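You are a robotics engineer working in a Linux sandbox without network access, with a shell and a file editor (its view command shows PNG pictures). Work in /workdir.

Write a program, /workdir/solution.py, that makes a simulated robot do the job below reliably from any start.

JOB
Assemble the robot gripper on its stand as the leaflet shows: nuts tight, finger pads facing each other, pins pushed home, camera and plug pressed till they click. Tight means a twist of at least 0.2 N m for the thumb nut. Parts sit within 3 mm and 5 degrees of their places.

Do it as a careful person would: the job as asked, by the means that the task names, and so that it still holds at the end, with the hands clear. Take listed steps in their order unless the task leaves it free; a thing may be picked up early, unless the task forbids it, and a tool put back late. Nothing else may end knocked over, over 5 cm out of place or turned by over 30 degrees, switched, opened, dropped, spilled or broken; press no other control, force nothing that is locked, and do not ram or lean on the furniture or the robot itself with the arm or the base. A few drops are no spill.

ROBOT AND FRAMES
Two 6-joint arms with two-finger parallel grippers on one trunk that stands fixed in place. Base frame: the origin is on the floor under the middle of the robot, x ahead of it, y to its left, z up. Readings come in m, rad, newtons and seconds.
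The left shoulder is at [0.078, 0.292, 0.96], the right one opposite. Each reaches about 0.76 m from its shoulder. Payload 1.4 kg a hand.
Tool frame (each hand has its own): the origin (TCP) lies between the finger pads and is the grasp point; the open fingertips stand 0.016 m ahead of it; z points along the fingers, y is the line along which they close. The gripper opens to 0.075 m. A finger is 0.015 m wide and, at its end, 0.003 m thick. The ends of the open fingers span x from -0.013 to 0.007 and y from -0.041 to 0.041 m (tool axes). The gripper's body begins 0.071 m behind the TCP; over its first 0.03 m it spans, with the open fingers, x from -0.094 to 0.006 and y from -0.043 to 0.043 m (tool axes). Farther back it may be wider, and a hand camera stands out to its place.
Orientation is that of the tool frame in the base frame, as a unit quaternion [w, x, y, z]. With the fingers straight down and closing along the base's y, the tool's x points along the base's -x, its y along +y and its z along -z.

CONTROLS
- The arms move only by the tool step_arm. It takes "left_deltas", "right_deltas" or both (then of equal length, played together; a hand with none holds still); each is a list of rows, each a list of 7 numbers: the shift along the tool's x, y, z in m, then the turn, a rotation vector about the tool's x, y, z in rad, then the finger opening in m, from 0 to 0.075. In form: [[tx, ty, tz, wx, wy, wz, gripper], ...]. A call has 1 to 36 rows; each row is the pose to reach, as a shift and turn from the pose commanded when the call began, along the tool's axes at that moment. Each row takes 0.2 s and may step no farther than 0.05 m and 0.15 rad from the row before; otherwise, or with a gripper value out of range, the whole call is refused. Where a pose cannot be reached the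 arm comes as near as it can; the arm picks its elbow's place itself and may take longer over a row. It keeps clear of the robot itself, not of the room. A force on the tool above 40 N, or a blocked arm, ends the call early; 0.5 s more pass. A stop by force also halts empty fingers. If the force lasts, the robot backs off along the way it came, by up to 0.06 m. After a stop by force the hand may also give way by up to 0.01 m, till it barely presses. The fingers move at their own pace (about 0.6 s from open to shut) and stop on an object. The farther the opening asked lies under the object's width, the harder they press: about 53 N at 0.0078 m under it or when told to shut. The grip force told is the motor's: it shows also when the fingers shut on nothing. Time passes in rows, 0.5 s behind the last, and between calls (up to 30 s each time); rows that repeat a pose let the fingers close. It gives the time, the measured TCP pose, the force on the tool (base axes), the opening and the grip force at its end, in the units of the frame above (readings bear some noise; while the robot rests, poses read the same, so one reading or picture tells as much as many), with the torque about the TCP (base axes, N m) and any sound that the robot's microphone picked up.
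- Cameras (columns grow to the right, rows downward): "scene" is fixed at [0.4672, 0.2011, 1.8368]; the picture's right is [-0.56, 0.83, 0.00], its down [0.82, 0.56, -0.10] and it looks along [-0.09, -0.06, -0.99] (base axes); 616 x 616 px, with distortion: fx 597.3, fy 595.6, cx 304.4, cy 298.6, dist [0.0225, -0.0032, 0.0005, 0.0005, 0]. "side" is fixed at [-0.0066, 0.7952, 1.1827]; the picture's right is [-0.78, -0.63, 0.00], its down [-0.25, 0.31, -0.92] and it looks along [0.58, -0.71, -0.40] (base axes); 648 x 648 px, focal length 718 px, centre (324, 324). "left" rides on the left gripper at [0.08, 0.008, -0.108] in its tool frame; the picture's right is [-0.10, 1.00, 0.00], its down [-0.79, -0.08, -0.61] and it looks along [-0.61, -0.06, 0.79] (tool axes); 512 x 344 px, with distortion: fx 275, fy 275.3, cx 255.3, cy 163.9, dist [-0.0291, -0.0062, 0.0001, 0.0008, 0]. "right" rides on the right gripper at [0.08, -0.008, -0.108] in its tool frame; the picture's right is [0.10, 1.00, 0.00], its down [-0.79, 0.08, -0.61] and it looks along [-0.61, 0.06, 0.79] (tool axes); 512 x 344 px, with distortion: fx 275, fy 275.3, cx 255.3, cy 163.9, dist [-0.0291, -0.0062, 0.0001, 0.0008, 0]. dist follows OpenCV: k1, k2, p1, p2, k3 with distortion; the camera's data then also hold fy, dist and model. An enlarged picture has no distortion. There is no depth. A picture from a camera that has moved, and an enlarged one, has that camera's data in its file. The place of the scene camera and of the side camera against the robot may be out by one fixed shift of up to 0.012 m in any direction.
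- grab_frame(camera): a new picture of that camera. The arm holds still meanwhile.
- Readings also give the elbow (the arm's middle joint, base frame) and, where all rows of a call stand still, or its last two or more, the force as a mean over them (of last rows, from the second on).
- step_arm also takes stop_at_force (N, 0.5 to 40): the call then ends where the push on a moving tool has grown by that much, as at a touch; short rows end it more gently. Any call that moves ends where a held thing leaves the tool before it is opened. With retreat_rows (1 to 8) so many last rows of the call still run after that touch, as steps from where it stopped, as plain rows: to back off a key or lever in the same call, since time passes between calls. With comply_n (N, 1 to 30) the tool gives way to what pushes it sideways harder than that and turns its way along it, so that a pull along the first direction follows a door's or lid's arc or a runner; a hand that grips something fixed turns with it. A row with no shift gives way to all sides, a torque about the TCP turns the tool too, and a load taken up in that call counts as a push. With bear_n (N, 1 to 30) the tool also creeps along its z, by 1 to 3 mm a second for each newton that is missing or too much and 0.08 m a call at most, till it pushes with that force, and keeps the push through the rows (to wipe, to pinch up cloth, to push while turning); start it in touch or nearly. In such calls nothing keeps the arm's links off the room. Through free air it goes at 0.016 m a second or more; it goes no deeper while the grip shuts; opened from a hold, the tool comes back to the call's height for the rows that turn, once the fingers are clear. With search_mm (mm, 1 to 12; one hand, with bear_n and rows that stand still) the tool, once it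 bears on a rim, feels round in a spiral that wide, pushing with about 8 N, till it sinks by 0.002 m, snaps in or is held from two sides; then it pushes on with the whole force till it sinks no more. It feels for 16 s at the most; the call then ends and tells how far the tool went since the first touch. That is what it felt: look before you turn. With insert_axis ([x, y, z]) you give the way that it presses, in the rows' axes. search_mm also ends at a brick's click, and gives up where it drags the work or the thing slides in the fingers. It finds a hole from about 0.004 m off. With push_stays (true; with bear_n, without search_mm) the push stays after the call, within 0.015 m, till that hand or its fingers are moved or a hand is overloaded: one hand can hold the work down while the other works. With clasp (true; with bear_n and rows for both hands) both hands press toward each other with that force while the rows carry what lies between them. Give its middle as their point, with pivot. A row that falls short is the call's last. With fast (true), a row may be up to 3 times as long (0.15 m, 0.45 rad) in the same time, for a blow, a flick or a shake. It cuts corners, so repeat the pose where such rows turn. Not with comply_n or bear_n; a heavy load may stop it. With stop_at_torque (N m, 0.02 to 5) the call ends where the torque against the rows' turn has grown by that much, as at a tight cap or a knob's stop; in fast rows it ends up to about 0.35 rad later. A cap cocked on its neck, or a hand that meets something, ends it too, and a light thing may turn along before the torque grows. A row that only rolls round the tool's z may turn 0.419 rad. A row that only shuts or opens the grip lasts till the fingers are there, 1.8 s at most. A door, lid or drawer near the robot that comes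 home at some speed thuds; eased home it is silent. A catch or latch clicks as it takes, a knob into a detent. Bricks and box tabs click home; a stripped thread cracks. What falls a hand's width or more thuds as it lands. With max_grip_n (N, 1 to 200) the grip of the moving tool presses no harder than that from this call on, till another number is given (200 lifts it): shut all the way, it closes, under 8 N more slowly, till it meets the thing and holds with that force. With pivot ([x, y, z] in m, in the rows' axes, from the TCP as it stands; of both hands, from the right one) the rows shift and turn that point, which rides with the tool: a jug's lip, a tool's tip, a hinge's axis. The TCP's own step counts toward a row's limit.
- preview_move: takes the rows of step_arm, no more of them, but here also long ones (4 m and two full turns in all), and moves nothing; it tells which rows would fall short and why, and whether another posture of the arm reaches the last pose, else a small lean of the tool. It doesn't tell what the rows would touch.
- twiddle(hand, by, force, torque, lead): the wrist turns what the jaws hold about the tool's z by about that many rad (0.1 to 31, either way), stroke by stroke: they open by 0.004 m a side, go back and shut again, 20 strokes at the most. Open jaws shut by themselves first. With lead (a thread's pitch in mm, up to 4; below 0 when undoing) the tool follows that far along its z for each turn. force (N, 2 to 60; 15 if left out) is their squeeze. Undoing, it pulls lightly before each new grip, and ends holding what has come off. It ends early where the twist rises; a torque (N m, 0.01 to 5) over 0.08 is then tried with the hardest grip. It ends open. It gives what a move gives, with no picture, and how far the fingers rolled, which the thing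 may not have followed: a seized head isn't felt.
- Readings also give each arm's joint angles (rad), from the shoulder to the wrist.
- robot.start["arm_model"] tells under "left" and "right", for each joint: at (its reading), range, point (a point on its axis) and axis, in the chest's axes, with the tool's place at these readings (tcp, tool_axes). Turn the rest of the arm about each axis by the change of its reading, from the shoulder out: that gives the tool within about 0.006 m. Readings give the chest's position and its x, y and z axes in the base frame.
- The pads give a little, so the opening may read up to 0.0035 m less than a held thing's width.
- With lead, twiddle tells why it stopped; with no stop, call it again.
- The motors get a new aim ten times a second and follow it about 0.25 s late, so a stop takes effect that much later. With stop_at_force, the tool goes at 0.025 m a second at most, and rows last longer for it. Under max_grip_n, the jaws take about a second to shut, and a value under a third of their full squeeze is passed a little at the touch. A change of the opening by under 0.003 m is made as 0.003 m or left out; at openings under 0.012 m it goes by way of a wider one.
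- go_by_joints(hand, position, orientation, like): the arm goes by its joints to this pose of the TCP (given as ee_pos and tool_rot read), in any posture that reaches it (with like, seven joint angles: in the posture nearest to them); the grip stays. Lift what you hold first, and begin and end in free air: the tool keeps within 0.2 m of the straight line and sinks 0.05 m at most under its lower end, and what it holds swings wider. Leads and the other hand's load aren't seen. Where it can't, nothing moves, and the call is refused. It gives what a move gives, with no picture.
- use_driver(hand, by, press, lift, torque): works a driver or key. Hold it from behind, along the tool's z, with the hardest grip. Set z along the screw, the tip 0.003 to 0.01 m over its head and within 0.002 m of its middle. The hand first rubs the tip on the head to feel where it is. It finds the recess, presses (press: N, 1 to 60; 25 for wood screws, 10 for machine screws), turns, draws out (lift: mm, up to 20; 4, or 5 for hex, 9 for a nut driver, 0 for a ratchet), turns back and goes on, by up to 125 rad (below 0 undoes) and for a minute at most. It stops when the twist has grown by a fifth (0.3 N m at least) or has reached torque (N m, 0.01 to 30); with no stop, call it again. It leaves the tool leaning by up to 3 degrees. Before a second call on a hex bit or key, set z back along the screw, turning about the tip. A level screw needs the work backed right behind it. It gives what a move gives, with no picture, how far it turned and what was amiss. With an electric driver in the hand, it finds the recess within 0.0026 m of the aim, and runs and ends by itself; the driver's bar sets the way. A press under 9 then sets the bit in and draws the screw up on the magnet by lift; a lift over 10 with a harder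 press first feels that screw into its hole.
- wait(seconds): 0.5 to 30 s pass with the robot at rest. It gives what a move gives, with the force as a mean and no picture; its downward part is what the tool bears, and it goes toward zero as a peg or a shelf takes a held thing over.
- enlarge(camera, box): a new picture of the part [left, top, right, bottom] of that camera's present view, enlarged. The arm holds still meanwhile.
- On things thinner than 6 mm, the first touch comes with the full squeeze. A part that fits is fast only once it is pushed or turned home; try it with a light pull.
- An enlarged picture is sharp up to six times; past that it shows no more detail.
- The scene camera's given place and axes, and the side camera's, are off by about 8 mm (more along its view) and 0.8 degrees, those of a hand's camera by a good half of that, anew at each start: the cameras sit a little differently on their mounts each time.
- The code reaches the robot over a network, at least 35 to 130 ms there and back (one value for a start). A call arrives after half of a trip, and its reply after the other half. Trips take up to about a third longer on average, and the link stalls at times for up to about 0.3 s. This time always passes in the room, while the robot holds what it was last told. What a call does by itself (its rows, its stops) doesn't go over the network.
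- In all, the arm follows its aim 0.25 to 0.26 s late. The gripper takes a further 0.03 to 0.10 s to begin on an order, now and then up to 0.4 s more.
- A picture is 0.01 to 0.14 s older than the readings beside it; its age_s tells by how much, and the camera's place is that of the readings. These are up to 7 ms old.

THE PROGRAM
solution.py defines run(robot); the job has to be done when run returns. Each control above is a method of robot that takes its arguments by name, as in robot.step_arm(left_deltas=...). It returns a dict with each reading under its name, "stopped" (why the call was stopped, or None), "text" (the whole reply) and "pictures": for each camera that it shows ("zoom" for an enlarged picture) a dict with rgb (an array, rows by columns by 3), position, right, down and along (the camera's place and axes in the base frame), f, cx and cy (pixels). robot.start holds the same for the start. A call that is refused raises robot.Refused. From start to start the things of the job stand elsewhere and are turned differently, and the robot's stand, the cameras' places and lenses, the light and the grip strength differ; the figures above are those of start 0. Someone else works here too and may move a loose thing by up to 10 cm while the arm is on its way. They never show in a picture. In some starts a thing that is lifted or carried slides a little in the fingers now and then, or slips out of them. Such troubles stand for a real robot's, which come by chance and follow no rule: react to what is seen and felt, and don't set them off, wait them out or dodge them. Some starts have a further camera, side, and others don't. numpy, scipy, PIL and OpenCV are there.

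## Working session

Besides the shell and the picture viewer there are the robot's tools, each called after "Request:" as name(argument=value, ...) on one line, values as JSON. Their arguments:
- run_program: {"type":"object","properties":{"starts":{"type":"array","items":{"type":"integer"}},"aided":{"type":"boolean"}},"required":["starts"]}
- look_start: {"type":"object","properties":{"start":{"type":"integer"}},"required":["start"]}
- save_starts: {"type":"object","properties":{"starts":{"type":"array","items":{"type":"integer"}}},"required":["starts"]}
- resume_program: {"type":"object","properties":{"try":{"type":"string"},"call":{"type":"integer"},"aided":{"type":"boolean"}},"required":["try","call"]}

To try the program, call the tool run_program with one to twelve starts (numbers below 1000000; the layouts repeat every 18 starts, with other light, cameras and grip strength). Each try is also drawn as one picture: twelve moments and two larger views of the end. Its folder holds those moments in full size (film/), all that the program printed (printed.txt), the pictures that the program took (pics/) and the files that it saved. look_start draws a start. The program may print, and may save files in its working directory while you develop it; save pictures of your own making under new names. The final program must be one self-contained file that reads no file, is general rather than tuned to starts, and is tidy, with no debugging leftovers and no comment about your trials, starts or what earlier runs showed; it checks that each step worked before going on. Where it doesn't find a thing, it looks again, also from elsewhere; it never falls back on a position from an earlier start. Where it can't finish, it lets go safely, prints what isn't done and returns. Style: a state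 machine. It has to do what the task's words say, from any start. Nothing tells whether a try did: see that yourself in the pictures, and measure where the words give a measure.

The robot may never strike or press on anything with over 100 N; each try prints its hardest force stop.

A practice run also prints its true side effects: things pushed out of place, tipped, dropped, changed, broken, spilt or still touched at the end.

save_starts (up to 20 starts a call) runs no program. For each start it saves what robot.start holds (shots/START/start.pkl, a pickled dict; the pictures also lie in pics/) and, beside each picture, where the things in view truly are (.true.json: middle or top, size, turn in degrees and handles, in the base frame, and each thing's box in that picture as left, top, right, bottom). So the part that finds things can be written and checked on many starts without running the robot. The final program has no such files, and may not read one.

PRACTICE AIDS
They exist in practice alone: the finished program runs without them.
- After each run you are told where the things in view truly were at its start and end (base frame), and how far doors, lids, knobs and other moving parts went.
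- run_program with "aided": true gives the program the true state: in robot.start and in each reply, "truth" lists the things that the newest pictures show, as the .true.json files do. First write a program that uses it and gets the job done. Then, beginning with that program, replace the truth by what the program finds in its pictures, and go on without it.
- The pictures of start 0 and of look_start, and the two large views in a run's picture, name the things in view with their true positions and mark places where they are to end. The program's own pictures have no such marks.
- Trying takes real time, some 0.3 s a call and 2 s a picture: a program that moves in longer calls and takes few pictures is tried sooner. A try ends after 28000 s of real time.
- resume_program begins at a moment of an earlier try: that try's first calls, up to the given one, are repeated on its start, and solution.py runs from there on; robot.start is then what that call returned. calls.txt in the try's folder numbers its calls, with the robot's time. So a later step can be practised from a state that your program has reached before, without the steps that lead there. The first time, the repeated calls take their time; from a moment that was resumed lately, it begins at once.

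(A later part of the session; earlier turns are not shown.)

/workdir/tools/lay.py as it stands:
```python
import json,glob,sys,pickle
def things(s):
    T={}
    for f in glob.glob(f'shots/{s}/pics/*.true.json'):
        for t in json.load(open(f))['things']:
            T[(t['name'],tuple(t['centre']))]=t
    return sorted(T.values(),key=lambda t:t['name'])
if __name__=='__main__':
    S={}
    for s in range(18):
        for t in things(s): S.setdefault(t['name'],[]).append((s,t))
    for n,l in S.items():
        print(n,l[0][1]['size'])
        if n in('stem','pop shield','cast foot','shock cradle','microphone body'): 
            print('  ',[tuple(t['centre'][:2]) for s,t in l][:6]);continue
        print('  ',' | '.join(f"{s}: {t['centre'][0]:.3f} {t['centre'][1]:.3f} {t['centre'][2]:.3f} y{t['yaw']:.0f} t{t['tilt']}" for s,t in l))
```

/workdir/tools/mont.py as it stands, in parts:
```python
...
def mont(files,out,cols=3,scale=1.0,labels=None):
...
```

```bash
cd /workdir; cat src/c_model.py src/d_pic.py
```

```text
# ---------------------------------------------------------------- shapes

COLOURS = ["table", "blue", "red", "yellow", "brass", "orange", "white", "black", "metal"]
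TABLE, BLUE, RED, YELLOW, BRASS, ORANGE, WHITE, BLACK, METAL = range(9)
OUTLINE, CREASE, MARK = range(3)


class Shape:
    """A thing made of rounded boxes. Sizes are given in mm and kept in m.

    An edge sample is a row of `rows`: core point, tangent, the normals of the two faces that meet there, the
    radius that rounds it, its kind, its colour and its solid. A mark is a line drawn on one face; its second
    normal points away from the darker side.
    """

    def __init__(self, step=1.0):
        self.step = step
        self.rows = np.zeros((0, 16))
        self.faces = np.zeros((0, 7))
        self.solids = []
        self.cloud = np.zeros((0, 3))

    def _edges(self, T, core, tangent, n1, n2, radius, kind, colour):
        core = np.atleast_2d(core)
        R = T[:3, :3].T
        parts = [apply(T, core * MM)] + [np.broadcast_to(v, core.shape) @ R for v in (tangent, n1, n2)]
        rest = np.tile([radius * MM, kind, colour, len(self.solids) - 1], (len(core), 1))
        self.rows = np.vstack([self.rows, np.hstack(parts + [rest])])

    def _ring(self, a, b, corner):
        """Points and outward normals round a rectangle of half sizes a and b with round corners."""
        points, normals = [], []
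        for k in range(4):
            n = rot(EZ * k * math.pi / 2) @ EX
            t = np.cross(EZ, n)
            out, half = (a, b - corner) if k % 2 == 0 else (b, a - corner)
            count = int(2 * half / self.step + 0.13)
            for s in (np.arange(count) + 0.5) / max(count, 1) * 2 - 1:
                points.append(n * out + t * half * s)
                normals.append(n)
            count = max(int(corner * math.pi / 2 / self.step), 3) if corner > 1.9 else 0
            for s in (np.arange(count) + 0.5) / max(count, 1) * math.pi / 2:
                m = n * math.cos(s) + t * math.sin(s)
                points.append(n * (out - corner) + t * half + m * corner)
                normals.append(m)
        return np.array(points), np.array(normals)

    def box(self, size, at, colour, corner=0.0, fillet=0.0, R=None, ends=(1, 1), creases=True, sides=True):
        """A box with its middle at `at`. `corner` rounds it about its z, `fillet` rounds its two ends."""
        a, b, c = np.array(size, float) / 2
        T = pose(np.array(at, float) * MM, R)
        corner = max(corner, fillet)
        turns = np.arange(16 if corner > 1.9 else 4) * (math.pi / 8 if corner > 1.9 else math.pi / 2)
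        N = np.vstack([np.stack([np.cos(turns), np.sin(turns), 0 * turns], 1), EZ, -EZ])
        far = np.abs(N) @ [a - corner, b - corner, c] + corner * (N[:, 2] == 0)
        N = N @ T[:3, :3].T
        self.solids.append((N, far * MM + N @ T[:3, 3], T[:3, 3], math.sqrt(a * a + b * b + c * c) * MM))
        kind = CREASE if creases else OUTLINE
        P, n = self._ring(a, b, corner)
        for sign, shown in zip((-1, 1), ends):
            if shown:
                self._edges(T, P - n * fillet + EZ * sign * (c - fillet), np.cross(EZ, n), EZ * sign, n,
                            fillet, kind, colour)
        count = max(int(2 * (c - fillet) / self.step + 0.13), 1)
        z = ((np.arange(count) + 0.5) / count * 2 - 1) * (c - fillet)
        for sx, sy in ((1, 1), (1, -1), (-1, 1), (-1, -1)) if sides else ():
            core = np.stack([0 * z + sx * (a - corner), 0 * z + sy * (b - corner), z], 1)
            self._edges(T, core, EZ, EX * sx, EY * sy, corner, kind if corner < 1.9 else OUTLINE, colour)
        faces = [np.hstack([P + EZ * h, n]) for h in z[len(z) // 6::max(len(z) // 3, 1)]]
        for sign in (-1, 1):
            faces += [np.hstack([P * s + EZ * sign * c, 0 * P + EZ * sign])[::2] for s in (0.85, 0.6)]
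        faces = np.vstack(faces)[::2]
        faces = np.hstack([apply(T, faces[:, :3] * MM), faces[:, 3:] @ T[:3, :3].T, 0 * faces[:, :1] + colour])
        self.faces = np.vstack([self.faces, faces])
        rim = np.vstack([P[::max(int(4 / self.step), 1)], P[::max(int(4 / self.step), 1)] * 0.5])
        levels = np.linspace(-c, c, int(2 * c / 8) + 2)
        self.cloud = np.vstack([self.cloud] + [apply(T, (rim + EZ * h) * MM) for h in levels])
        return self

    def rod(self, width, low, high, colour, at=(0, 0), fillet=0.0, **more):
        return self.box((width, width, high - low), (*at, (low + high) / 2), colour, width / 2, fillet, **more)

    def mark(self, size, at, colour, corner=0.0, R=None, dark_inside=True):
        """The rim of a hole or a patch on a face of the last solid; the face looks along the mark's z."""
        P, n = self._ring(size[0] / 2, size[1] / 2, corner)
        self._edges(pose(np.array(at, float) * MM, R), P, np.cross(EZ, n), EZ, n if dark_inside else -n, 0, MARK, colour)
        return self

    def hole(self, width, at, colour, **more):
        return self.mark((width, width), at, colour, width / 2, **more)


def hidden(points, eye, solids, own=None, margin=-0.25 * MM):
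    """Which points lie behind one of the convex solids (normals, offsets, middle, radius) as seen from `eye`."""
    out = np.zeros(len(points), bool)
    ray = eye - points
    length = np.linalg.norm(ray, axis=1) + 1e-9
    for k, (N, far, middle, radius) in enumerate(solids):
        to = middle - points
        miss = (to * to).sum(1) - ((to * ray).sum(1) / length) ** 2
        near = np.flatnonzero((miss < (radius + abs(margin)) ** 2) & ~out & (True if own is None else own != k))
        if len(near):
            gap, rate = far + margin - points[near] @ N.T, ray[near] @ N.T
            s = gap / np.where(np.abs(rate) < 1e-12, 1e-12, rate)
            enter = np.where(rate < 0, s, 0).max(1)
            leave = np.where(rate >= 0, s, 1).min(1)
            out[near] = enter < leave
    return out


def moved(solids, T):
    R, p = T[:3, :3], T[:3, 3]
    return [(N @ R.T, far + N @ R.T @ p, R @ middle + p, radius) for N, far, middle, radius in solids]


def visible_edges(shape, eye, blockers=()):
    """The edge samples that show from `eye`, all in the shape's frame: point, tangent, outward way, kind, colour."""
    rows = shape.rows
    core, tangent, n1, n2 = rows[:, 0:3], rows[:, 3:6], rows[:, 6:9], rows[:, 9:12]
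    radius, kind = rows[:, 12:13], rows[:, 13]
    view = eye - core
    view /= np.linalg.norm(view, axis=1, keepdims=True)
    f1, f2 = (n1 * view).sum(1), (n2 * view).sum(1)
    mark = kind == MARK
    outline = ~mark & (f1 * f2 <= 0)
    keep = outline | (mark & (f1 > 0.25)) | ((kind == CREASE) & (f1 > 0.2) & (f2 > 0.2))
    across = np.cross(tangent, view)
    size = np.linalg.norm(across, axis=1, keepdims=True)
    keep &= size[:, 0] > 0.2
    across *= np.sign((across * np.where(mark[:, None], n2, n1 + n2)).sum(1, keepdims=True)) / (size + 1e-9)
    points = core + radius * np.where(outline[:, None], across, (n1 + n2) * math.sqrt(0.5))
    keep = np.flatnonzero(keep)
    keep = keep[~hidden(points[keep] + 0.3 * MM * across[keep] * outline[keep, None], eye,
                        shape.solids, rows[keep, 15].astype(int), -0.1 * MM)]
    keep = keep[~hidden(points[keep], eye, blockers, None, 0.0)]
    return points[keep], tangent[keep], across[keep], np.where(outline, OUTLINE, kind)[keep].astype(int), \
        rows[keep, 14].astype(int), keep


# ---------------------------------------------------------------- pictures

def ramp(x, low, high):
    return np.clip((x - low) / (high - low), 0, 1)


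def colour_shares(rgb, table):
    """How much each colour value looks like each of COLOURS, given the tint of the table's green."""
    logs = np.log(rgb + 6)
    light = rgb.mean(-1)
    fade = light / (light + 6)
    u = logs[..., 0] - logs[..., 1] - (table[0] + 0.22) * fade
    v = logs[..., 2] - logs[..., 1] - (table[1] + 0.09) * fade
    green = ramp(-u / fade.clip(0.3), 0.07, 0.15) * ramp(-u, 0.6, 0.45) * ramp(v - u, 0.55, 0.35) * ramp(v, -0.4, -0.25)
    blue = ramp(v, 0.12, 0.3) * ramp(v - u, 0.3, 0.55)
    red = ramp(u, 0.25, 0.5) * ramp(u + v, 0.1, 0.3) * ramp(v + 0.45 * u, 0.0, 0.15)
    gold = ramp(v, -0.15, -0.45) * ramp(u, -0.2, -0.08) * ramp(u + 0.55 * v, 0.15, 0.0)
    orange = ramp(u, 0.25, 0.45) * ramp(v + 0.2 * u, 0.0, -0.15)
    plain = (1 - green) * ramp(np.hypot(u, v), 0.4, 0.22)
    glare = ramp(light, 215, 240)
    return np.stack([green * (1 - glare), blue, red, gold, np.maximum(gold, 0.7 * glare), orange,
                     plain * ramp(light, 45, 80), plain * ramp(light, 120, 85), np.maximum(plain, 0.6 * green)])


class Picture:
    """A picture without distortion. Pixel (0, 0) is the middle of the first pixel."""

    def __init__(self, shot, camera, table=None):
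        self.camera = camera
        rgb = np.ascontiguousarray(shot["rgb"])
        self.f, self.centre = float(shot["f"]), np.array([shot["cx"], shot["cy"]], float) - 0.5
        self.size = np.array(rgb.shape[1::-1])
        if any(shot.get("dist", ())):
            given = np.array([[self.f, 0, self.centre[0]], [0, shot["fy"], self.centre[1]], [0, 0, 1]])
            wanted = np.array([[self.f, 0, self.centre[0]], [0, self.f, self.centre[1]], [0, 0, 1]])
            maps = cv2.initUndistortRectifyMap(given, np.array(shot["dist"], float), None, wanted,
                                               tuple(int(n) for n in self.size), cv2.CV_32FC1)
            rgb = cv2.remap(rgb, *maps, cv2.INTER_CUBIC, borderMode=cv2.BORDER_REPLICATE)
        U, _, V = np.linalg.svd(np.array([shot["right"], shot["down"], shot["along"]]).T)
        self.told = pose(shot["position"], U @ V)
        self.raw = rgb
        self.rgb = cv2.GaussianBlur(rgb.astype(np.float32), (0, 0), 0.6)
        self.table = self._table_tint() if table is None else table
        self._maps = {}

    def _table_tint(self):
        pixels = cv2.resize(self.rgb, None, fx=0.25, fy=0.25, interpolation=cv2.INTER_AREA).reshape(-1, 3)
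        logs = np.log(pixels[(pixels.mean(1) > 50) & (pixels.max(1) < 235)] + 1)
        tint = logs[:, [0, 2]] - logs[:, 1:2]
        tint = tint[(tint[:, 0] < -0.1) & (tint[:, 0] > -0.5) & (tint[:, 1] < 0.08) & (tint[:, 1] > -0.3)]
        return np.median(tint, 0) if len(tint) > 50 else np.array([-0.22, -0.09])

    def pixels(self, X):
        """Where points given in the camera's frame show."""
        return X[..., :2] / np.maximum(X[..., 2:], 1e-3) * self.f + self.centre

    def ray(self, uv):
        uv = (np.asarray(uv, float) - self.centre) / self.f
        return np.concatenate([uv, np.ones_like(uv[..., :1])], -1)

    def inside(self, uv, margin=0):
        return ((uv >= margin) & (uv <= self.size - 1 - margin)).all(-1)

    def sample(self, uv, image=None):
        flat = uv.reshape(len(uv), -1, 2).astype(np.float32)
        image = self.rgb if image is None else image
        out = cv2.remap(image, flat, None, cv2.INTER_LINEAR, borderMode=cv2.BORDER_REPLICATE)
        return out.reshape(uv.shape[:-1] + image.shape[2:])

    def maps(self, shrink):
        """At 1 / shrink of the size: one map for each colour, then six for edges running in six directions."""
        if shrink not in self._maps:
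            small = cv2.resize(self.rgb, None, fx=1 / shrink, fy=1 / shrink, interpolation=cv2.INTER_AREA)
            logs = np.log(small + 15)
            light = logs.mean(2, keepdims=True)
            both = np.concatenate([light, 1.5 * (logs - light)], 2)
            gx, gy = cv2.Sobel(both, cv2.CV_32F, 1, 0) / 4, cv2.Sobel(both, cv2.CV_32F, 0, 1) / 4
            xx, xy, yy = (gx * gx).sum(2), (gx * gy).sum(2), (gy * gy).sum(2)
            strength = (xx + yy) / (xx + yy + 0.15 ** 2) / (xx + yy + 1e-9)
            edges = [cv2.GaussianBlur(strength * ((xx - yy) * math.cos(2 * a) + 2 * xy * math.sin(2 * a)), (0, 0), 0.7)
                     for a in np.arange(6) * math.pi / 6]
            self._maps[shrink] = np.concatenate([colour_shares(small, self.table), edges]).astype(np.float32)
        return self._maps[shrink]


class Sight:
    """One shape as one picture should show it, for its pose M in the camera's frame."""

    def __init__(self, picture, shape, M, blockers=(), spacing=3.0):
        self.picture, self.shape = picture, shape
        self.eye = inv(M)[:3, 3]
        self.blockers = moved(blockers, inv(M))
        X, tangent, across, kind, colour, row = visible_edges(shape, self.eye, self.blockers)
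        C = apply(M, X)
        uv = picture.pixels(C)
        self.scale = picture.f / max(np.median(C[:, 2]) if len(C) else M[2, 3], 0.02)
        skip = max(int(spacing / (shape.step * MM * self.scale)), 1)
        keep = (C[:, 2] > 0.02) & picture.inside(uv, 3) & (row % skip == 0)
        self.X, self.kind, self.colour, self.row = X[keep], kind[keep], colour[keep], row[keep]
        self.tangent, self.across = tangent[keep], across[keep]
        self.length = skip * shape.step * MM
        self.found = None

    def project(self, M):
        """Pixels of the edge samples, and the edges' outward normals in the picture."""
        C = apply(M, self.X)
        uv = self.picture.pixels(C)
        along = self.picture.pixels(C + 1e-4 * self.tangent @ M[:3, :3].T) - uv
        out = self.picture.pixels(C + 1e-4 * self.across @ M[:3, :3].T) - uv
        n = along[:, ::-1] * [1, -1]
        n *= np.sign((n * out).sum(1, keepdims=True)) / (np.linalg.norm(n, axis=1, keepdims=True) + 1e-12)
        return uv, n

    def probes(self, M, shrink):
        """Places, map numbers and weights whose weighted sum of map values tells how well the shape fits."""
        uv, n = self.project(M)
        way = np.round(np.arctan2(n[:, 1], n[:, 0]) / (math.pi / 6)).astype(int) % 6
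        faces = self.shape.faces
        facing = (faces[:, 3:6] * (self.eye - faces[:, :3])).sum(1) / np.linalg.norm(self.eye - faces[:, :3], axis=1)
        faces = faces[facing > 0.2]
        faces = faces[::max(len(faces) // 150, 1)]
        lifted = faces[:, :3] + faces[:, 3:6] * 0.4 * MM
        faces = faces[~hidden(lifted, self.eye, self.shape.solids + self.blockers)]
        spots = self.picture.pixels(apply(M, faces[:, :3]))
        shown = self.picture.inside(spots)
        spots, tint = spots[shown], faces[shown, 6].astype(int)
        rim = (self.kind == OUTLINE) & (self.colour != METAL)
        weight = np.where(self.kind == CREASE, 0.5, 1.0)
        return (np.vstack([uv, spots, uv[rim] + n[rim] * 2.0 * shrink]),
                np.concatenate([way + len(COLOURS), tint, self.colour[rim]]),
                np.concatenate([1.5 * weight / max(weight.sum(), 1), np.full(len(spots), 0.6 / max(len(spots), 1)),
                                np.full(rim.sum(), -0.4 / max(len(uv), 1))]))

    def look(self, M, reach):
        """Look for picture edges up to `reach` pixels to both sides of each sample."""
        uv, n = self.project(M)
        if not len(uv):
            self.found = uv, n, np.zeros((0, 1)), np.zeros((0, 1))
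            return
        steps = np.arange(-int(reach) - 4, int(reach) + 5)
        line = uv[:, None] + steps[:, None] * n[:, None]
        side = n[:, None, ::-1] * [1, -1]
        profile = sum(self.picture.sample(line + k * side) for k in (-1.5, 0, 1.5)) / 3
        change = profile[:, 2:] - profile[:, :-2]
        mean = cv2.blur(profile, (9, 1))[:, 1:-1] + 15
        tone = mean / np.linalg.norm(mean, axis=2, keepdims=True)
        lighter = (change * tone).sum(2)
        tinted = (change * change).sum(2) - lighter ** 2
        power = np.sqrt(lighter ** 2 + 4 * tinted.clip(0)) / np.linalg.norm(mean, axis=2)
        before, here, after = power[:, 2:-4], power[:, 3:-3], power[:, 4:-2]
        offset = steps[4:-4] + 0.5 * (before - after) / np.minimum(before - 2 * here + after, -1e-6)
        merit = here ** 2 / (here ** 2 + 0.07 ** 2) * (1 + 0.5 * here.clip(0, 0.6)) / 1.3
        merit = merit * ((here > before) & (here >= after))
        share = colour_shares(profile, self.picture.table)[self.colour, np.arange(len(uv))]
        inner, outer = share[:, 2:-6], share[:, 6:-2]
        vivid = ((self.colour > TABLE) & (self.colour < WHITE))[:, None]
        plain = ((self.colour == WHITE) | (self.colour == BLACK))[:, None]
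        outline, mark = (self.kind == OUTLINE)[:, None], (self.kind == MARK)[:, None]
        merit = merit * np.where(outline & vivid, (0.15 + 0.85 * inner) * (1 - 0.6 * outer), 1)
        merit = merit * np.where(outline & plain, (0.4 + 0.6 * inner) * (1 - 0.4 * outer), 1)
        merit = merit * np.where(mark & (lighter[:, 3:-3] < 0), 0.3, 1) * self.picture.inside(line[:, 4:-4], 2)
        best = np.argsort(-merit, 1)[:, :4]
        self.found = uv, n, np.take_along_axis(offset, best, 1).clip(-99, 99), np.take_along_axis(merit, best, 1)

    def misses(self, M, spread):
        """For each sample: how far the likeliest picture edge lies from it (pixels), and its weight."""
        uv, n, offset, merit = self.found
        miss = offset - ((self.picture.pixels(apply(M, self.X)) - uv) * n).sum(1, keepdims=True)
        weight = merit / (1 + (miss / spread) ** 2) ** 2
        pick = weight.argmax(1)[:, None]
        return np.take_along_axis(miss, pick, 1)[:, 0], np.take_along_axis(weight, pick, 1)[:, 0]

    def support(self, M, spread):
        """The share of the edges that the picture bears out."""
        weight = np.where(self.kind == CREASE, 0.3, 1.0)
        return float(self.misses(M, spread)[1] @ weight / max(weight.sum(), 1)) if len(weight) else 0.0

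    def equations(self, M, spread):
        """Normal equations for a small shift and turn of the shape in its own frame."""
        if len(self.X) < 4:
            return np.zeros((6, 6)), np.zeros(6)
        miss, weight = self.misses(M, spread)
        C, n = apply(M, self.X), self.found[1]
        push = np.hstack([n, -(n * C[:, :2]).sum(1, keepdims=True) / C[:, 2:]]) * self.picture.f / C[:, 2:] @ M[:3, :3]
        J = np.hstack([push, np.cross(self.X, push)])
        noise = (0.15 * MM * self.scale) ** 2 + 0.3 ** 2 + (0.25 * spread) ** 2
        weight = weight * np.where(self.kind == CREASE, 0.3, 1.0) / noise * min(self.length / (6 * MM), 1)
        return (J * weight[:, None]).T @ J, J.T @ (weight * miss)


def nudge(T, d):
    """The pose T shifted and turned by the six numbers d in its own frame."""
    return T @ pose(d[:3], rot(d[3:6]))


def adjoint(T):
    """Carries a small motion given in the frame T over to T's parent frame."""
    R, (x, y, z) = T[:3, :3], T[:3, 3]
    A = np.zeros((6, 6))
    A[:3, :3] = A[3:, 3:] = R
    A[:3, 3:] = np.array([[0, -z, y], [z, 0, -x], [-y, x, 0]]) @ R
    return A


def shift_scores(picture, probes, reach, shrink):
    """The score of a set of probes for each shift of the picture within `reach` steps of `shrink` pixels."""
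    key = ("padded", shrink, reach)
    if key not in picture._maps:
        picture._maps[key] = np.pad(picture.maps(shrink), ((0, 0), (reach, reach), (reach, reach)))
    padded = picture._maps[key]
    uv, layer, weight = probes
    at = np.round((uv + 0.5) / shrink - 0.5).astype(int)
    good = (at >= 0).all(1) & (at[:, 0] < padded.shape[2] - 2 * reach) & (at[:, 1] < padded.shape[1] - 2 * reach)
    windows = np.lib.stride_tricks.sliding_window_view(padded, (2 * reach + 1,) * 2, (1, 2))
    return np.tensordot(weight[good].astype(np.float32), windows[layer[good], at[good, 1], at[good, 0]], 1)
```

```bash
cd /workdir; cat tools/dims0.py tools/dev.py tools/explore_base.py; python3 tools/lay.py | head -80
```

```text
D0=dict(
 pitch=57,
 sb_x=110,sb_y=80,sb_z=6,scr_x=46,scr_y=31,scr_d=7.5,col_d=56,col_h=26,fl_z=44,fl_t=8,fl_x=140,fl_y=44,stud_d=6,stud_h=86,
 sp_R=6,sp_hole=6.8,sp_f=0.6,
 br_R=6,br_hole=8,tab_w=52,tab_l=76,win_x=27,win_y=17,win_c=54,
 bo_t=8,bo_R=6,ho_x=64,ho_y=44,ho_z=48,ho_f=3,so_x=20,so_y=30,so_c=17,so_ix=12,so_iy=14,so_hz=57,so_hd=6,lab_x=40,lab_z=18,lab_c=28,bo_hole=8,
 nut_d=26,nut_c=4,nut_cd=20,nut_hole=6.5,
 pin_h=22,pin_d=5,pin_f=1.5,
 fi_x=14,fi_y=18,fi_t=18,ta_x=12,ta_y=14,pad_y=16,pad_z=26,pad_top=67,fi_hz=9,fi_hd=6,fi_f=0.6,
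 cam_z=26,cam_f=2.5,ft_x=26,ft_y=16,ft_z=9.5,len_d=20,len_x=-12,len_z=4,sock_x=14,sock_d=12,
 pl_stub=9,pl_sd=10,pl_col=19,pl_cd=14,pl_f=2)
FRONT=rot(EX*math.pi/2)
def make(D):
    from types import SimpleNamespace
    d=SimpleNamespace(**D);S={}
    s=S['stand']=Shape(1.5)
    s.box((d.sb_x,d.sb_y,d.sb_z),(0,0,d.sb_z/2),BLACK,fillet=0.8,creases=False)
    for x in(-1,1):
        for y in(-1,1): s.hole(d.scr_d,(x*d.scr_x,y*d.scr_y,d.sb_z+0.3),METAL,dark_inside=False)
    s.rod(d.col_d,d.sb_z,d.col_h,BLACK,ends=(0,1))
    s.box((d.fl_x,d.fl_y,d.fl_t),(0,0,d.fl_z-d.fl_t/2),METAL,fillet=0.6)
    for x in(-1,1): s.rod(d.stud_d,d.fl_z,d.stud_h,METAL,at=(x*d.pitch,0),fillet=1.2,ends=(0,1),creases=False)
    s=S['spacer plate']=Shape(1.5)
    s.box((140,44,12),(0,0,6),WHITE,d.sp_R,d.sp_f)
    for x in(-1,1): s.hole(d.sp_hole,(x*d.pitch,0,11.2),WHITE)
    s=S['camera bracket']=Shape(1.5)
    s.box((140,44,10),(0,0,5),BLUE,d.br_R,0.6)
    for x in(-1,1): s.hole(d.br_hole,(x*d.pitch,0,10),BLUE)
    s.box((d.tab_w,d.tab_l-21,10),(0,-(d.tab_l+21)/2,5),BLUE)
    s.mark((d.win_x,d.win_y),(0,-d.win_c,10),BLUE)
    s=S['gripper body']=Shape(1.5)
    s.box((140,44,d.bo_t),(0,0,d.bo_t/2),BLACK,d.bo_R,0.6,creases=False)
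    for x in(-1,1): s.hole(d.bo_hole,(x*d.pitch,0,d.bo_t),BLACK)
    s.box((d.ho_x,d.ho_y,d.ho_z-4),(0,0,d.ho_z/2+2),BLACK,fillet=d.ho_f,ends=(0,1),creases=False)
    s.mark((d.lab_x,d.lab_z),(0,-d.ho_y/2,d.lab_c),WHITE,R=FRONT,dark_inside=False)
    for x in(-1,1):
        s.box((d.so_x,d.so_y,66-d.ho_z),(x*d.so_c,0,33+d.ho_z/2),METAL,fillet=0.3)
        s.mark((d.so_ix,d.so_iy),(x*d.so_c,0,66),METAL)
        s.hole(d.so_hd,(x*d.so_c,-d.so_y/2,d.so_hz),METAL,R=FRONT)
    s=S['thumb nut']=Shape(1.0)
    s.rod(d.nut_cd,0,d.nut_c,BRASS,ends=(1,0),creases=False)
    s.rod(d.nut_d,d.nut_c,26,BRASS); s.hole(d.nut_hole,(0,0,26),BRASS)
    s=S['lock pin']=Shape(1.0)
    s.box((15,15,d.pin_h),(0,0,52-d.pin_h/2),RED,fillet=d.pin_f,creases=False)
    s.rod(d.pin_d,0,52-d.pin_h,METAL,fillet=0.8,ends=(1,0),creases=False)
    s=S['padded finger']=Shape(1.0)
    s.box((d.ta_x,d.ta_y,d.fi_t),(0,0,d.fi_t/2),METAL,fillet=0.6,ends=(1,0))
    s.hole(d.fi_hd,(0,-d.ta_y/2,d.fi_hz),METAL,R=FRONT).hole(d.fi_hd,(0,d.ta_y/2,d.fi_hz),METAL,R=FRONT.T)
    s.box((d.fi_x,d.fi_y,68-d.fi_t),(0,0,34+d.fi_t/2),METAL,fillet=d.fi_f)
    s.box((4,d.pad_y,d.pad_z),(d.fi_x/2+1,0,d.pad_top-d.pad_z/2),BLUE,fillet=0.8,creases=False)
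    s=S['wrist camera']=Shape(1.0)
    s.box((d.ft_x,d.ft_y,d.ft_z),(0,0,-d.ft_z/2),BLACK,fillet=1.0,ends=(1,0),creases=False)
    s.box((52,32,d.cam_z),(0,0,d.cam_z/2),YELLOW,fillet=d.cam_f,creases=False)
    s.hole(d.sock_d,(d.sock_x,0,d.cam_z),YELLOW)
    s.rod(d.len_d,d.cam_z,d.cam_z+d.len_z,BLACK,at=(d.len_x,0),fillet=0.6,creases=False)
    s=S['link plug']=Shape(1.0)
    s.rod(d.pl_sd,0,d.pl_stub,METAL,fillet=0.8,ends=(1,0),creases=False)
    s.rod(15,d.pl_stub,d.pl_col,METAL,fillet=0.3,creases=False)
    s.rod(d.pl_cd,d.pl_col,33,ORANGE,fillet=d.pl_f,creases=False,ends=(0,1))
    return S
import pickle,sys,time,json,glob
sys.path.insert(0,'/workdir/tools')
from mont import mont
for f in('src/a_geo.py','src/b_kin.py','src/c_model.py','src/d_pic.py','tools/dims0.py'): exec(compile(open('/workdir/'+f).read(),f,'exec'))
np.set_printoptions(precision=3,suppress=True,linewidth=200)
def draw(pic,sights,scale=1,spread=1.5):
    im=cv2.resize((255*(pic.raw/255.)**0.7).astype(np.uint8),None,fx=scale,fy=scale,interpolation=cv2.INTER_CUBIC)
    for s,M in sights:
        if not len(s.X): continue
        uv,n=s.project(M)
        w=s.misses(M,spread)[1] if s.found is not None else np.ones(len(uv))
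        for p,ww,k in zip(uv,w,s.kind):
            q=np.round((p+0.5)*scale-0.5).astype(int)
            if 0<=q[0]<im.shape[1]-1 and 0<=q[1]<im.shape[0]-1:
                im[q[1]:q[1]+2,q[0]:q[0]+2]=((0,255,0) if k!=CREASE else (0,255,255)) if ww>0.3 else (255,0,255)
    return im
CEN={'spacer plate':(0,0,6),'camera bracket':(0,-27,5),'gripper body':(0,0,33),'padded finger':(1.5,0,34),'lock pin':(0,0,26),'thumb nut':(0,0,13),'wrist camera':(0,0,10),'link plug':(0,0,16.5)}
def true_pose(t,sign=1):
    R=rot(EZ*t['yaw']*DEG)@rot(EX*sign*t['tilt']*DEG)
    c=np.array(t['centre'],float); 
    if t['name'] in('lock pin','link plug') and t['tilt']==90 and c[2]<0.73: c[2]=0.7275
    return pose(c-R@np.array(CEN[t['name']])*MM,R)
def fit_one(pic,shape,M,prior,blockers=(),spreads=(8,4,2,1.2)):
    M0=M.copy()
    for sp in spreads:
        s=Sight(pic,shape,M,blockers); s.look(M,2.5*sp)
        for it in range(3):
            H,g=s.equations(M,sp)
            D=inv(M0)@M; e=np.r_[D[:3,3],rotvec(D)]
            M=nudge(M,np.linalg.solve(H+prior,g-prior@e))
    return M,s
def coarse(pic,shape,Ms,reach,shrink,blockers=()):
    best=(-9,None)
    for M in Ms:
        s=Sight(pic,shape,M,blockers,spacing=shrink*1.5)
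        sc=shift_scores(pic,s.probes(M,shrink),reach,shrink)
        j,i=np.unravel_index(sc.argmax(),sc.shape)
        if sc[j,i]>best[0]:
            c=apply(M,s.X).mean(0); d=np.array([i-reach,j-reach,0])*shrink*c[2]/pic.f
            best=(sc[j,i],pose(d)@M)
    return best
import pickle
def rpose(r,h):
    q=r[h+'_tool_rot']; return pose(r[h+'_ee_pos'],Rotation.from_quat([*q[1:],q[0]]).as_matrix())
def proj(p,X):
    d=np.array(X)-p['position']; z=d@p['along']
    return np.array([p['cx']+p['f']*(d@p['right'])/z,p['cy']+p['f']*(d@p['down'])/z]),z
class XA:
    def __init__(s,robot,h):
        s.robot=robot;s.h=h;s.K=Kinematics(robot.start['arm_model'][h],np.array(robot.start['chest position']));s.r=robot.start;s.T=rpose(s.r,h);s.g=s.r[h+'_opening']
    def go(s,T,g=None,step=0.03,**kw):
        if g is not None: s.g=g
        D=inv(s.T)@T; w=rotvec(D)
        n=int(max(np.linalg.norm(D[:3,3])/step,np.linalg.norm(w)/0.13))+1
        rows=[[*(D[:3,3]*k/n),*(w*k/n),s.g] for k in range(1,n+1)]
        s.r=s.robot.step_arm(**{s.h+'_deltas':[[float(v) for v in r] for r in rows]},**kw); s.T=rpose(s.r,s.h); return s.r
camera bracket [0.14, 0.098, 0.01]
   0: 0.389 -0.040 0.725 y3 t0 | 1: 0.384 -0.134 0.725 y-98 t0 | 2: 0.386 -0.244 0.725 y-86 t0 | 3: 0.443 -0.254 0.725 y58 t0 | 4: 0.396 -0.036 0.725 y177 t0 | 5: 0.412 -0.131 0.725 y88 t0 | 6: 0.405 -0.233 0.725 y102 t0 | 7: 0.448 -0.152 0.725 y-91 t0 | 8: 0.383 -0.097 0.725 y-95 t0 | 9: 0.303 -0.209 0.725 y47 t0 | 10: 0.364 -0.193 0.725 y-127 t0 | 11: 0.438 -0.014 0.725 y7 t0 | 12: 0.450 -0.072 0.725 y109 t0 | 13: 0.392 -0.090 0.725 y86 t0 | 14: 0.387 -0.097 0.725 y161 t0 | 15: 0.394 -0.278 0.725 y-112 t0 | 16: 0.460 -0.239 0.725 y-101 t0 | 17: 0.291 -0.183 0.725 y-136 t0
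cast foot [0.104, 0.127, 0.03]
   [(0.459, -0.44), (0.458, -0.54), (0.509, -0.49), (0.458, -0.44)]
gripper body [0.14, 0.044, 0.066]
   0: 0.431 0.262 0.753 y-99 t0 | 1: 0.456 0.187 0.753 y-95 t0 | 2: 0.457 0.095 0.753 y-85 t0 | 3: 0.507 0.200 0.753 y68 t0 | 4: 0.450 0.307 0.753 y-88 t0 | 5: 0.432 0.344 0.753 y-88 t0 | 6: 0.497 0.226 0.753 y15 t0 | 7: 0.509 0.215 0.753 y-81 t0 | 8: 0.634 0.390 0.753 y14 t0 | 9: 0.612 0.041 0.753 y-134 t0 | 10: 0.445 0.155 0.753 y-91 t0 | 11: 0.485 0.350 0.753 y-90 t0 | 12: 0.478 0.272 0.753 y-94 t0 | 13: 0.460 0.208 0.753 y-96 t0 | 14: 0.448 0.232 0.753 y91 t0 | 15: 0.471 0.242 0.753 y71 t0 | 16: 0.503 0.180 0.753 y-100 t0 | 17: 0.563 -0.009 0.753 y33 t0
link plug [0.015, 0.015, 0.033]
   0: 0.507 -0.204 0.727 y125 t90 | 1: 0.575 -0.324 0.727 y130 t90 | 2: 0.410 -0.389 0.727 y-44 t90 | 3: 0.468 0.074 0.727 y126 t90 | 4: 0.546 0.025 0.727 y1 t90 | 5: 0.542 -0.168 0.727 y-158 t90 | 6: 0.686 -0.353 0.727 y53 t90 | 7: 0.384 -0.013 0.727 y-36 t90 | 8: 0.540 -0.187 0.727 y-83 t90 | 9: 0.465 -0.226 0.727 y-70 t90 | 10: 0.486 -0.134 0.727 y161 t90 | 11: 0.596 -0.111 0.727 y32 t90 | 12: 0.403 -0.206 0.727 y145 t90 | 13: 0.382 0.080 0.727 y21 t90 | 14: 0.557 -0.206 0.727 y-133 t90 | 15: 0.338 -0.029 0.727 y28 t90 | 16: 0.665 -0.298 0.727 y51 t90 | 17: 0.471 -0.226 0.727 y15 t90
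lock pin [0.015, 0.015, 0.052]
   0: 0.564 -0.010 0.727 y-71 t90 | 0: 0.562 -0.069 0.727 y-103 t90 | 1: 0.487 -0.128 0.727 y-64 t90 | 1: 0.504 -0.192 0.727 y-84 t90 | 2: 0.492 -0.224 0.727 y-93 t90 | 2: 0.518 -0.277 0.727 y-71 t90 | 3: 0.590 -0.187 0.727 y-93 t90 | 3: 0.567 -0.235 0.727 y-76 t90 | 4: 0.533 -0.021 0.727 y-105 t90 | 4: 0.532 -0.077 0.727 y-96 t90 | 5: 0.418 -0.029 0.727 y-108 t90 | 5: 0.549 0.018 0.727 y-108 t90 | 6: 0.523 -0.236 0.727 y-97 t90 | 6: 0.547 -0.297 0.727 y-93 t90 | 7: 0.447 -0.009 0.727 y-112 t90 | 7: 0.543 -0.108 0.727 y-75 t90 | 8: 0.561 -0.031 0.727 y-109 t90 | 8: 0.490 -0.049 0.727 y-95 t90 | 9: 0.432 -0.256 0.727 y-155 t90 | 9: 0.409 -0.171 0.727 y-150 t90 | 10: 0.496 -0.071 0.727 y-84 t90 | 10: 0.547 -0.127 0.727 y-86 t90 | 11: 0.555 0.030 0.727 y-99 t90 | 11: 0.610 -0.016 0.727 y-76 t90 | 12: 0.605 -0.061 0.727 y-92 t90 | 12: 0.565 -0.110 0.727 y-99 t90 | 13: 0.499 -0.067 0.727 y-103 t90 | 13: 0.504 -0.149 0.727 y-58 t90 | 14: 0.534 -0.064 0.727 y-122 t90 | 14: 0.534 -0.118 0.727 y-76 t90 | 15: 0.423 -0.160 0.727 y-95 t90 | 15: 0.536 -0.155 0.727 y-122 t90 | 16: 0.555 -0.127 0.727 y-96 t90 | 16: 0.576 -0.221 0.727 y-96 t90 | 17: 0.412 -0.155 0.727 y-145 t90 | 17: 0.392 -0.229 0.727 y-133 t90
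microphone body [0.042, 0.042, 0.071]
   [(0.385, -0.645), (0.385, -0.745), (0.435, -0.695), (0.385, -0.645)]
padded finger [0.017, 0.018, 0.068]
   0: 0.411 0.126 0.754 y141 t0 | 0: 0.692 0.403 0.754 y162 t0 | 1: 0.585 0.045 0.754 y5 t0 | 1: 0.359 0.312 0.754 y-7 t0 | 2: 0.556 -0.079 0.754 y114 t0 | 2: 0.404 0.221 0.754 y11 t0 | 3: 0.532 0.092 0.754 y54 t0 | 3: 0.710 0.271 0.754 y-116 t0 | 4: 0.566 0.274 0.754 y-41 t0 | 4: 0.500 0.321 0.754 y83 t0 | 5: 0.397 0.104 0.729 y124 t90 | 5: 0.563 0.144 0.754 y80 t0 | 6: 0.482 -0.002 0.754 y-29 t0 | 6: 0.563 -0.154 0.754 y76 t0 | 7: 0.527 0.376 0.754 y-29 t0 | 7: 0.503 -0.044 0.754 y31 t0 | 8: 0.461 0.309 0.754 y50 t0 | 8: 0.559 0.081 0.754 y-107 t0 | 9: 0.448 -0.028 0.754 y76 t0 | 9: 0.517 -0.153 0.760 y45 t0 | 10: 0.337 0.298 0.754 y-155 t0 | 10: 0.552 0.019 0.754 y91 t0 | 11: 0.624 0.201 0.754 y80 t0 | 11: 0.401 0.112 0.754 y-45 t0 | 12: 0.403 0.374 0.754 y-3 t0 | 12: 0.449 0.386 0.754 y7 t0 | 13: 0.360 0.160 0.754 y-52 t0 | 13: 0.627 0.311 0.754 y-64 t0 | 14: 0.407 0.118 0.754 y42 t0 | 14: 0.441 0.354 0.754 y36 t0 | 15: 0.398 0.260 0.754 y-16 t0 | 15: 0.579 0.060 0.754 y-37 t0 | 16: 0.550 0.045 0.754 y149 t0 | 16: 0.555 0.282 0.754 y-23 t0 | 17: 0.630 0.082 0.754 y-121 t0 | 17: 0.394 -0.076 0.754 y29 t0
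pop shield [0.06, 0.01, 0.176]
   [(0.5, -0.309), (0.5, -0.409), (0.5, -0.509), (0.55, -0.459), (0.5, -0.309), (0.5, -0.309)]
shock cradle [0.054, 0.054, 0.041]
   [(0.39, -0.255), (0.39, -0.355), (0.39, -0.455), (0.44, -0.405), (0.39, -0.255), (0.39, -0.255)]
spacer plate [0.14, 0.044, 0.012]
   0: 0.400 0.417 0.726 y-7 t0 | 1: 0.349 0.205 0.726 y-87 t0 | 2: 0.364 0.095 0.726 y73 t0 | 3: 0.408 0.185 0.726 y-85 t0 | 4: 0.360 0.291 0.726 y-82 t0 | 5: 0.358 0.192 0.726 y-88 t0 | 6: 0.424 0.075 0.726 y-91 t0 | 7: 0.416 0.179 0.726 y-89 t0 | 8: 0.362 0.294 0.726 y92 t0 | 9: 0.560 0.106 0.726 y-131 t0 | 10: 0.364 0.149 0.726 y-87 t0 | 11: 0.398 0.362 0.726 y-87 t0 | 12: 0.377 0.261 0.726 y89 t0 | 13: 0.383 0.278 0.726 y-88 t0 | 14: 0.374 0.242 0.726 y-89 t0 | 15: 0.405 0.116 0.726 y-174 t0 | 16: 0.417 0.162 0.726 y-85 t0 | 17: 0.550 0.144 0.726 y-131 t0
stem [0.026, 0.026, 0.048]
   [(0.38, -0.335), (0.38, -0.435), (0.38, -0.535), (0.38, -0.335), (0.38, -0.335), (0.38, -0.535)]
thumb nut [0.026, 0.026, 0.026]
   0: 0.362 0.255 0.733 y-11 t0 | 0: 0.557 -0.130 0.733 y170 t0 | 1: 0.571 -0.007 0.733 y68 t0 | 1: 0.354 -0.297 0.733 y174 t0 | 2: 0.348 -0.073 0.733 y34 t0 | 2: 0.366 -0.139 0.733 y160 t0 | 3: 0.607 -0.108 0.733 y84 t0 | 3: 0.486 -0.139 0.733 y4 t0 | 4: 0.474 0.417 0.733 y119 t0 | 4: 0.386 0.120 0.733 y-118 t0 | 5: 0.406 0.041 0.733 y-100 t0 | 5: 0.546 0.078 0.733 y-144 t0 | 6: 0.487 0.087 0.733 y-68 t0 | 6: 0.398 -0.090 0.733 y10 t0 | 7: 0.471 0.109 0.733 y163 t0 | 7: 0.616 -0.003 0.733 y-75 t0 | 8: 0.381 0.024 0.733 y177 t0 | 8: 0.454 0.227 0.733 y86 t0 | 9: 0.402 -0.053 0.733 y-106 t0 | 9: 0.559 -0.076 0.733 y96 t0 | 10: 0.395 -0.013 0.733 y-71 t0 | 10: 0.557 0.070 0.733 y-162 t0 | 11: 0.555 0.247 0.733 y2 t0 | 11: 0.511 -0.107 0.733 y125 t0 | 12: 0.612 0.135 0.733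 y-45 t0 | 12: 0.441 0.132 0.733 y-107 t0 | 13: 0.350 0.379 0.733 y96 t0 | 13: 0.560 0.071 0.733 y-77 t0 | 14: 0.395 0.010 0.733 y-94 t0 | 14: 0.554 0.142 0.733 y38 t0 | 15: 0.564 -0.092 0.733 y50 t0 | 15: 0.375 -0.101 0.733 y129 t0 | 16: 0.382 -0.046 0.733 y111 t0 | 16: 0.421 -0.112 0.733 y-126 t0 | 17: 0.482 0.060 0.733 y139 t0 | 17: 0.599 -0.125 0.733 y-115 t0
wrist camera [0.052, 0.032, 0.04]
   0: 0.551 0.172 0.736 y-168 t90 | 1: 0.536 0.078 0.738 y-70 t74 | 2: 0.410 -0.045 0.736 y-174 t90 | 3: 0.428 0.017 0.736 y-177 t90 | 4: 0.536 0.169 0.736 y127 t90 | 5: 0.439 0.230 0.736 y156 t90 | 6: 0.352 0.096 0.736 y93 t90 | 7: 0.599 0.079 0.736 y67 t90 | 8: 0.558 0.165 0.736 y-156 t90 | 9: 0.721 0.109 0.736 y55 t90 | 10: 0.613 0.314 0.736 y33 t90 | 11: 0.661 0.447 0.736 y50 t90 | 12: 0.579 0.375 0.736 y-6 t90 | 13: 0.565 0.384 0.736 y-126 t90 | 14: 0.626 0.317 0.736 y10 t90 | 15: 0.619 0.257 0.736 y-167 t90 | 16: 0.443 0.029 0.736 y5 t90 | 17: 0.435 0.001 0.736 y-8 t90
battery [0.014, 0.014, 0.05]
   2: 0.500 -0.443 0.749 y-90 t0 | 3: 0.550 -0.393 0.749 y-90 t0 | 4: 0.500 -0.243 0.749 y-90 t0 | 5: 0.500 -0.243 0.749 y-90 t0 | 6: 0.500 -0.443 0.749 y-90 t0 | 9: 0.252 -0.384 0.749 y-135 t0 | 10: 0.500 -0.343 0.749 y-90 t0 | 11: 0.550 -0.193 0.749 y-90 t0 | 12: 0.550 -0.293 0.749 y-90 t0 | 13: 0.500 -0.293 0.749 y-90 t0 | 14: 0.500 -0.293 0.749 y-90 t0 | 15: 0.500 -0.393 0.749 y-90 t0 | 16: 0.550 -0.393 0.749 y-90 t0 | 17: 0.252 -0.384 0.749 y-135 t0
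leaflet [0.42, 0.121, 0.295]
   2: 0.658 -0.198 0.867 y-91 t0 | 5: 0.663 0.150 0.867 y-89 t0 | 6: 0.672 -0.042 0.867 y-90 t0 | 9: 0.614 -0.254 0.867 y-137 t0 | 9: 0.232 -0.642 0.867 y-135 t0 | 10: 0.669 0.010 0.867 y-90 t0 | 11: 0.719 0.160 0.867 y-90 t0 | 14: 0.662 0.054 0.867 y-93 t0 | 16: 0.680 -0.036 0.867 y-91 t0 | 17: 0.621 -0.254 0.867 y-135 t0
calculator [0.1, 0.145, 0.02]
   3: 0.530 0.750 0.858 y-100 t0
water bottle [0.066, 0.064, 0.205]
   3: 0.530 0.550 0.950 y-90 t0 | 4: 0.480 0.700 0.950 y-90 t0 | 12: 0.530 0.650 0.950 y-90 t0 | 13: 0.480 0.650 0.950 y-90 t0 | 15: 0.480 0.550 0.950 y-90 t0
```

View /workdir/start0/pics/000_scene.png

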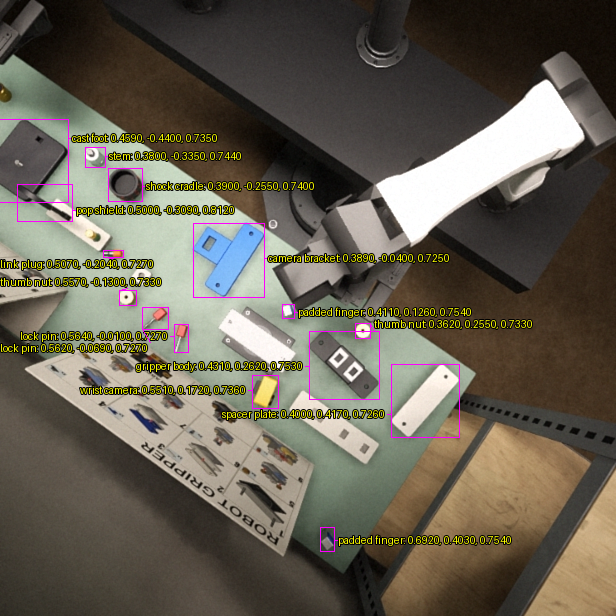

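View /workdir/start0/pics/000_side.png

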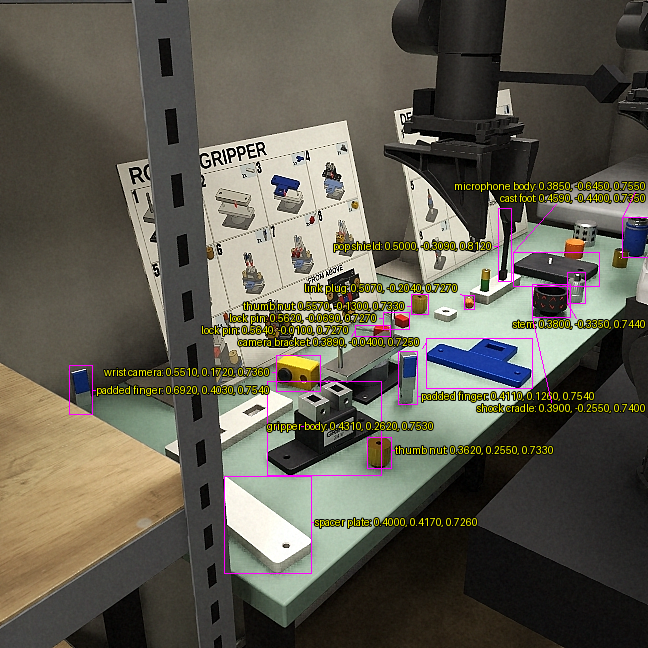

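```bash
cd /workdir; cat tools/mont.py tools/cal3.py; python3 - <<'E'
import pickle
z=pickle.load(open('runs/006_start5/z.pkl','rb'))
print(type(z),len(z))
from collections import Counter
print(z[0] if not isinstance(z[0],(dict,tuple,list)) else [type(x) if not isinstance(x,str) else x for x in z[0]])
print(Counter(str(e[0]) if not isinstance(e,dict) else e.get('tag') for e in z))
E
```

```text
import sys
from PIL import Image, ImageDraw
def mont(files,out,cols=3,scale=1.0,labels=None):
    ims=[Image.open(f).convert('RGB') if isinstance(f,str) else Image.fromarray(f) for f in files]
    ims=[i.resize((int(i.width*scale),int(i.height*scale)),Image.LANCZOS) for i in ims]
    w=max(i.width for i in ims);h=max(i.height for i in ims)
    rows=(len(ims)+cols-1)//cols
    M=Image.new('RGB',(w*cols,h*rows))
    d=ImageDraw.Draw(M)
    for k,i in enumerate(ims):
        M.paste(i,((k%cols)*w,(k//cols)*h))
        l=labels[k] if labels else (files[k][-30:] if isinstance(files[k],str) else str(k))
        d.text(((k%cols)*w+3,(k//cols)*h+3),l,fill=(255,255,0))
    M.save(out)
if __name__=='__main__':
    mont(sys.argv[4:],sys.argv[1],int(sys.argv[2]),float(sys.argv[3]))
exec(open('tools/dev.py').read())
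from scipy.optimize import least_squares
D,objs,op,V=pickle.load(open('v/ba6.pkl','rb'))
d=pickle.load(open('shots/5/start.pkl','rb'))
def rpose(r,h):
    q=r[h+'_tool_rot']; return pose(r[h+'_ee_pos'],Rotation.from_quat([*q[1:],q[0]]).as_matrix())
for h in('left','right'):
    K=Kinematics(d['arm_model'][h],np.array([0,0,0.96]))
    W=[v for v in V if v[0]==h and v[5]>0.5]
    X0=np.mean([inv(rpose(v[4],h))@v[2] for v in W],0);U,_,Vt=np.linalg.svd(X0[:3,:3]);X0[:3,:3]=U@Vt
    print(X0.round(5).tolist())
    Q=np.array([K.solve(v[2]@inv(X0))[0] for v in W])
    SG=np.sign(np.diff(Q,axis=0,prepend=Q[:1]))*np.minimum(np.abs(np.diff(Q,axis=0,prepend=Q[:1]))/0.01,1)
    def res(x,mode):
        out=[]
        for q,v,sg in zip(Q,W,SG):
            dq=x[:6].copy()
            f=K.frames(q)
            if 'g' in mode:
                r=lambda p:np.hypot(*(p-K.foot)[:2])
                dq[1]+=x[12]*(r(f[2])-0.4)+x[13]*(r(f[1])-0.15); dq[2]+=x[14]*(r(f[3])-r(f[1])-0.25); dq[3]+=x[15]*(r(f[3])-r(f[2]))
            if 'l' in mode: dq+=x[16:22]*(q-np.mean(Q,0))
            if 'b' in mode: dq+=x[22:28]*sg
            if 'q' in mode: dq+=x[34:40]*(q-np.mean(Q,0))**2
            T=nudge(K.frames(q+dq)[-1]@X0,x[6:12])
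            if 'w' in mode: T=pose(x[28:31],rot(x[31:34]))@T
            E=inv(T@inv(X0))@v[1]@inv(X0)
            E=inv(pose([0,0,.05]))@E@pose([0,0,.05]); out.append(np.r_[E[:3,3]/MM,rotvec(E)/DEG*2])
        return np.r_[np.ravel(out),x[:6]*2,x[6:9]*50,x[9:12]*30,x[12:]*1]
    for mode in('','w','g','l','b','gb','glb','glbw','glbq'):
        s=least_squares(res,np.zeros(40),args=(mode,))
        R=s.fun[:6*len(W)].reshape(-1,6)/[1,1,1,2,2,2];x=s.x
        print(h,mode,'rms',R.std(0),'dq',(x[:6]/DEG).round(2),'mount',(x[6:9]/MM).round(1),(x[9:12]/DEG).round(2),x[12:16] if 'g' in mode else '',x[16:22] if 'l' in mode else '',x[22:28]/DEG if 'b' in mode else '',x[28:34] if 'w' in mode else '')
        if mode=='g' and h=='left': print(np.hstack([R,np.array(Q)]).round(2)[24:54])
<class 'list'> 222
['left', 'fing', <class 'NoneType'>, <class 'dict'>, <class 'dict'>]
Counter({'left': 106, 'right': 106, 'side': 5, 'scene': 5})
```

```bash
cd /workdir; export OMP_NUM_THREADS=1; python3 - <<'E'
exec(open('tools/dev.py').read())
z=pickle.load(open('runs/006_start5/z.pkl','rb'))
F=[e for e in z if e[1] in('fing','fingz') and e[0]=='left']
print([(e[1],round(e[4]['left_opening'],4),e[3]['f']) for e in F])
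mont([(255*(e[3]['rgb']/255.)**0.6).astype(np.uint8) for e in F][:6],'v/a.png',2,1.5,[e[1]+str(e[4]['left_opening']) for e in F])
E
```

```text
[('fing', 0.075, 275.0), ('fingz', 0.075, 544.2), ('fing', 0.05, 275.0), ('fingz', 0.05, 544.2), ('fing', 0.03, 275.0), ('fingz', 0.03, 544.2), ('fing', 0.015, 275.0), ('fingz', 0.015, 544.2), ('fing', 0.0, 275.0), ('fingz', 0.0, 544.2)]
```

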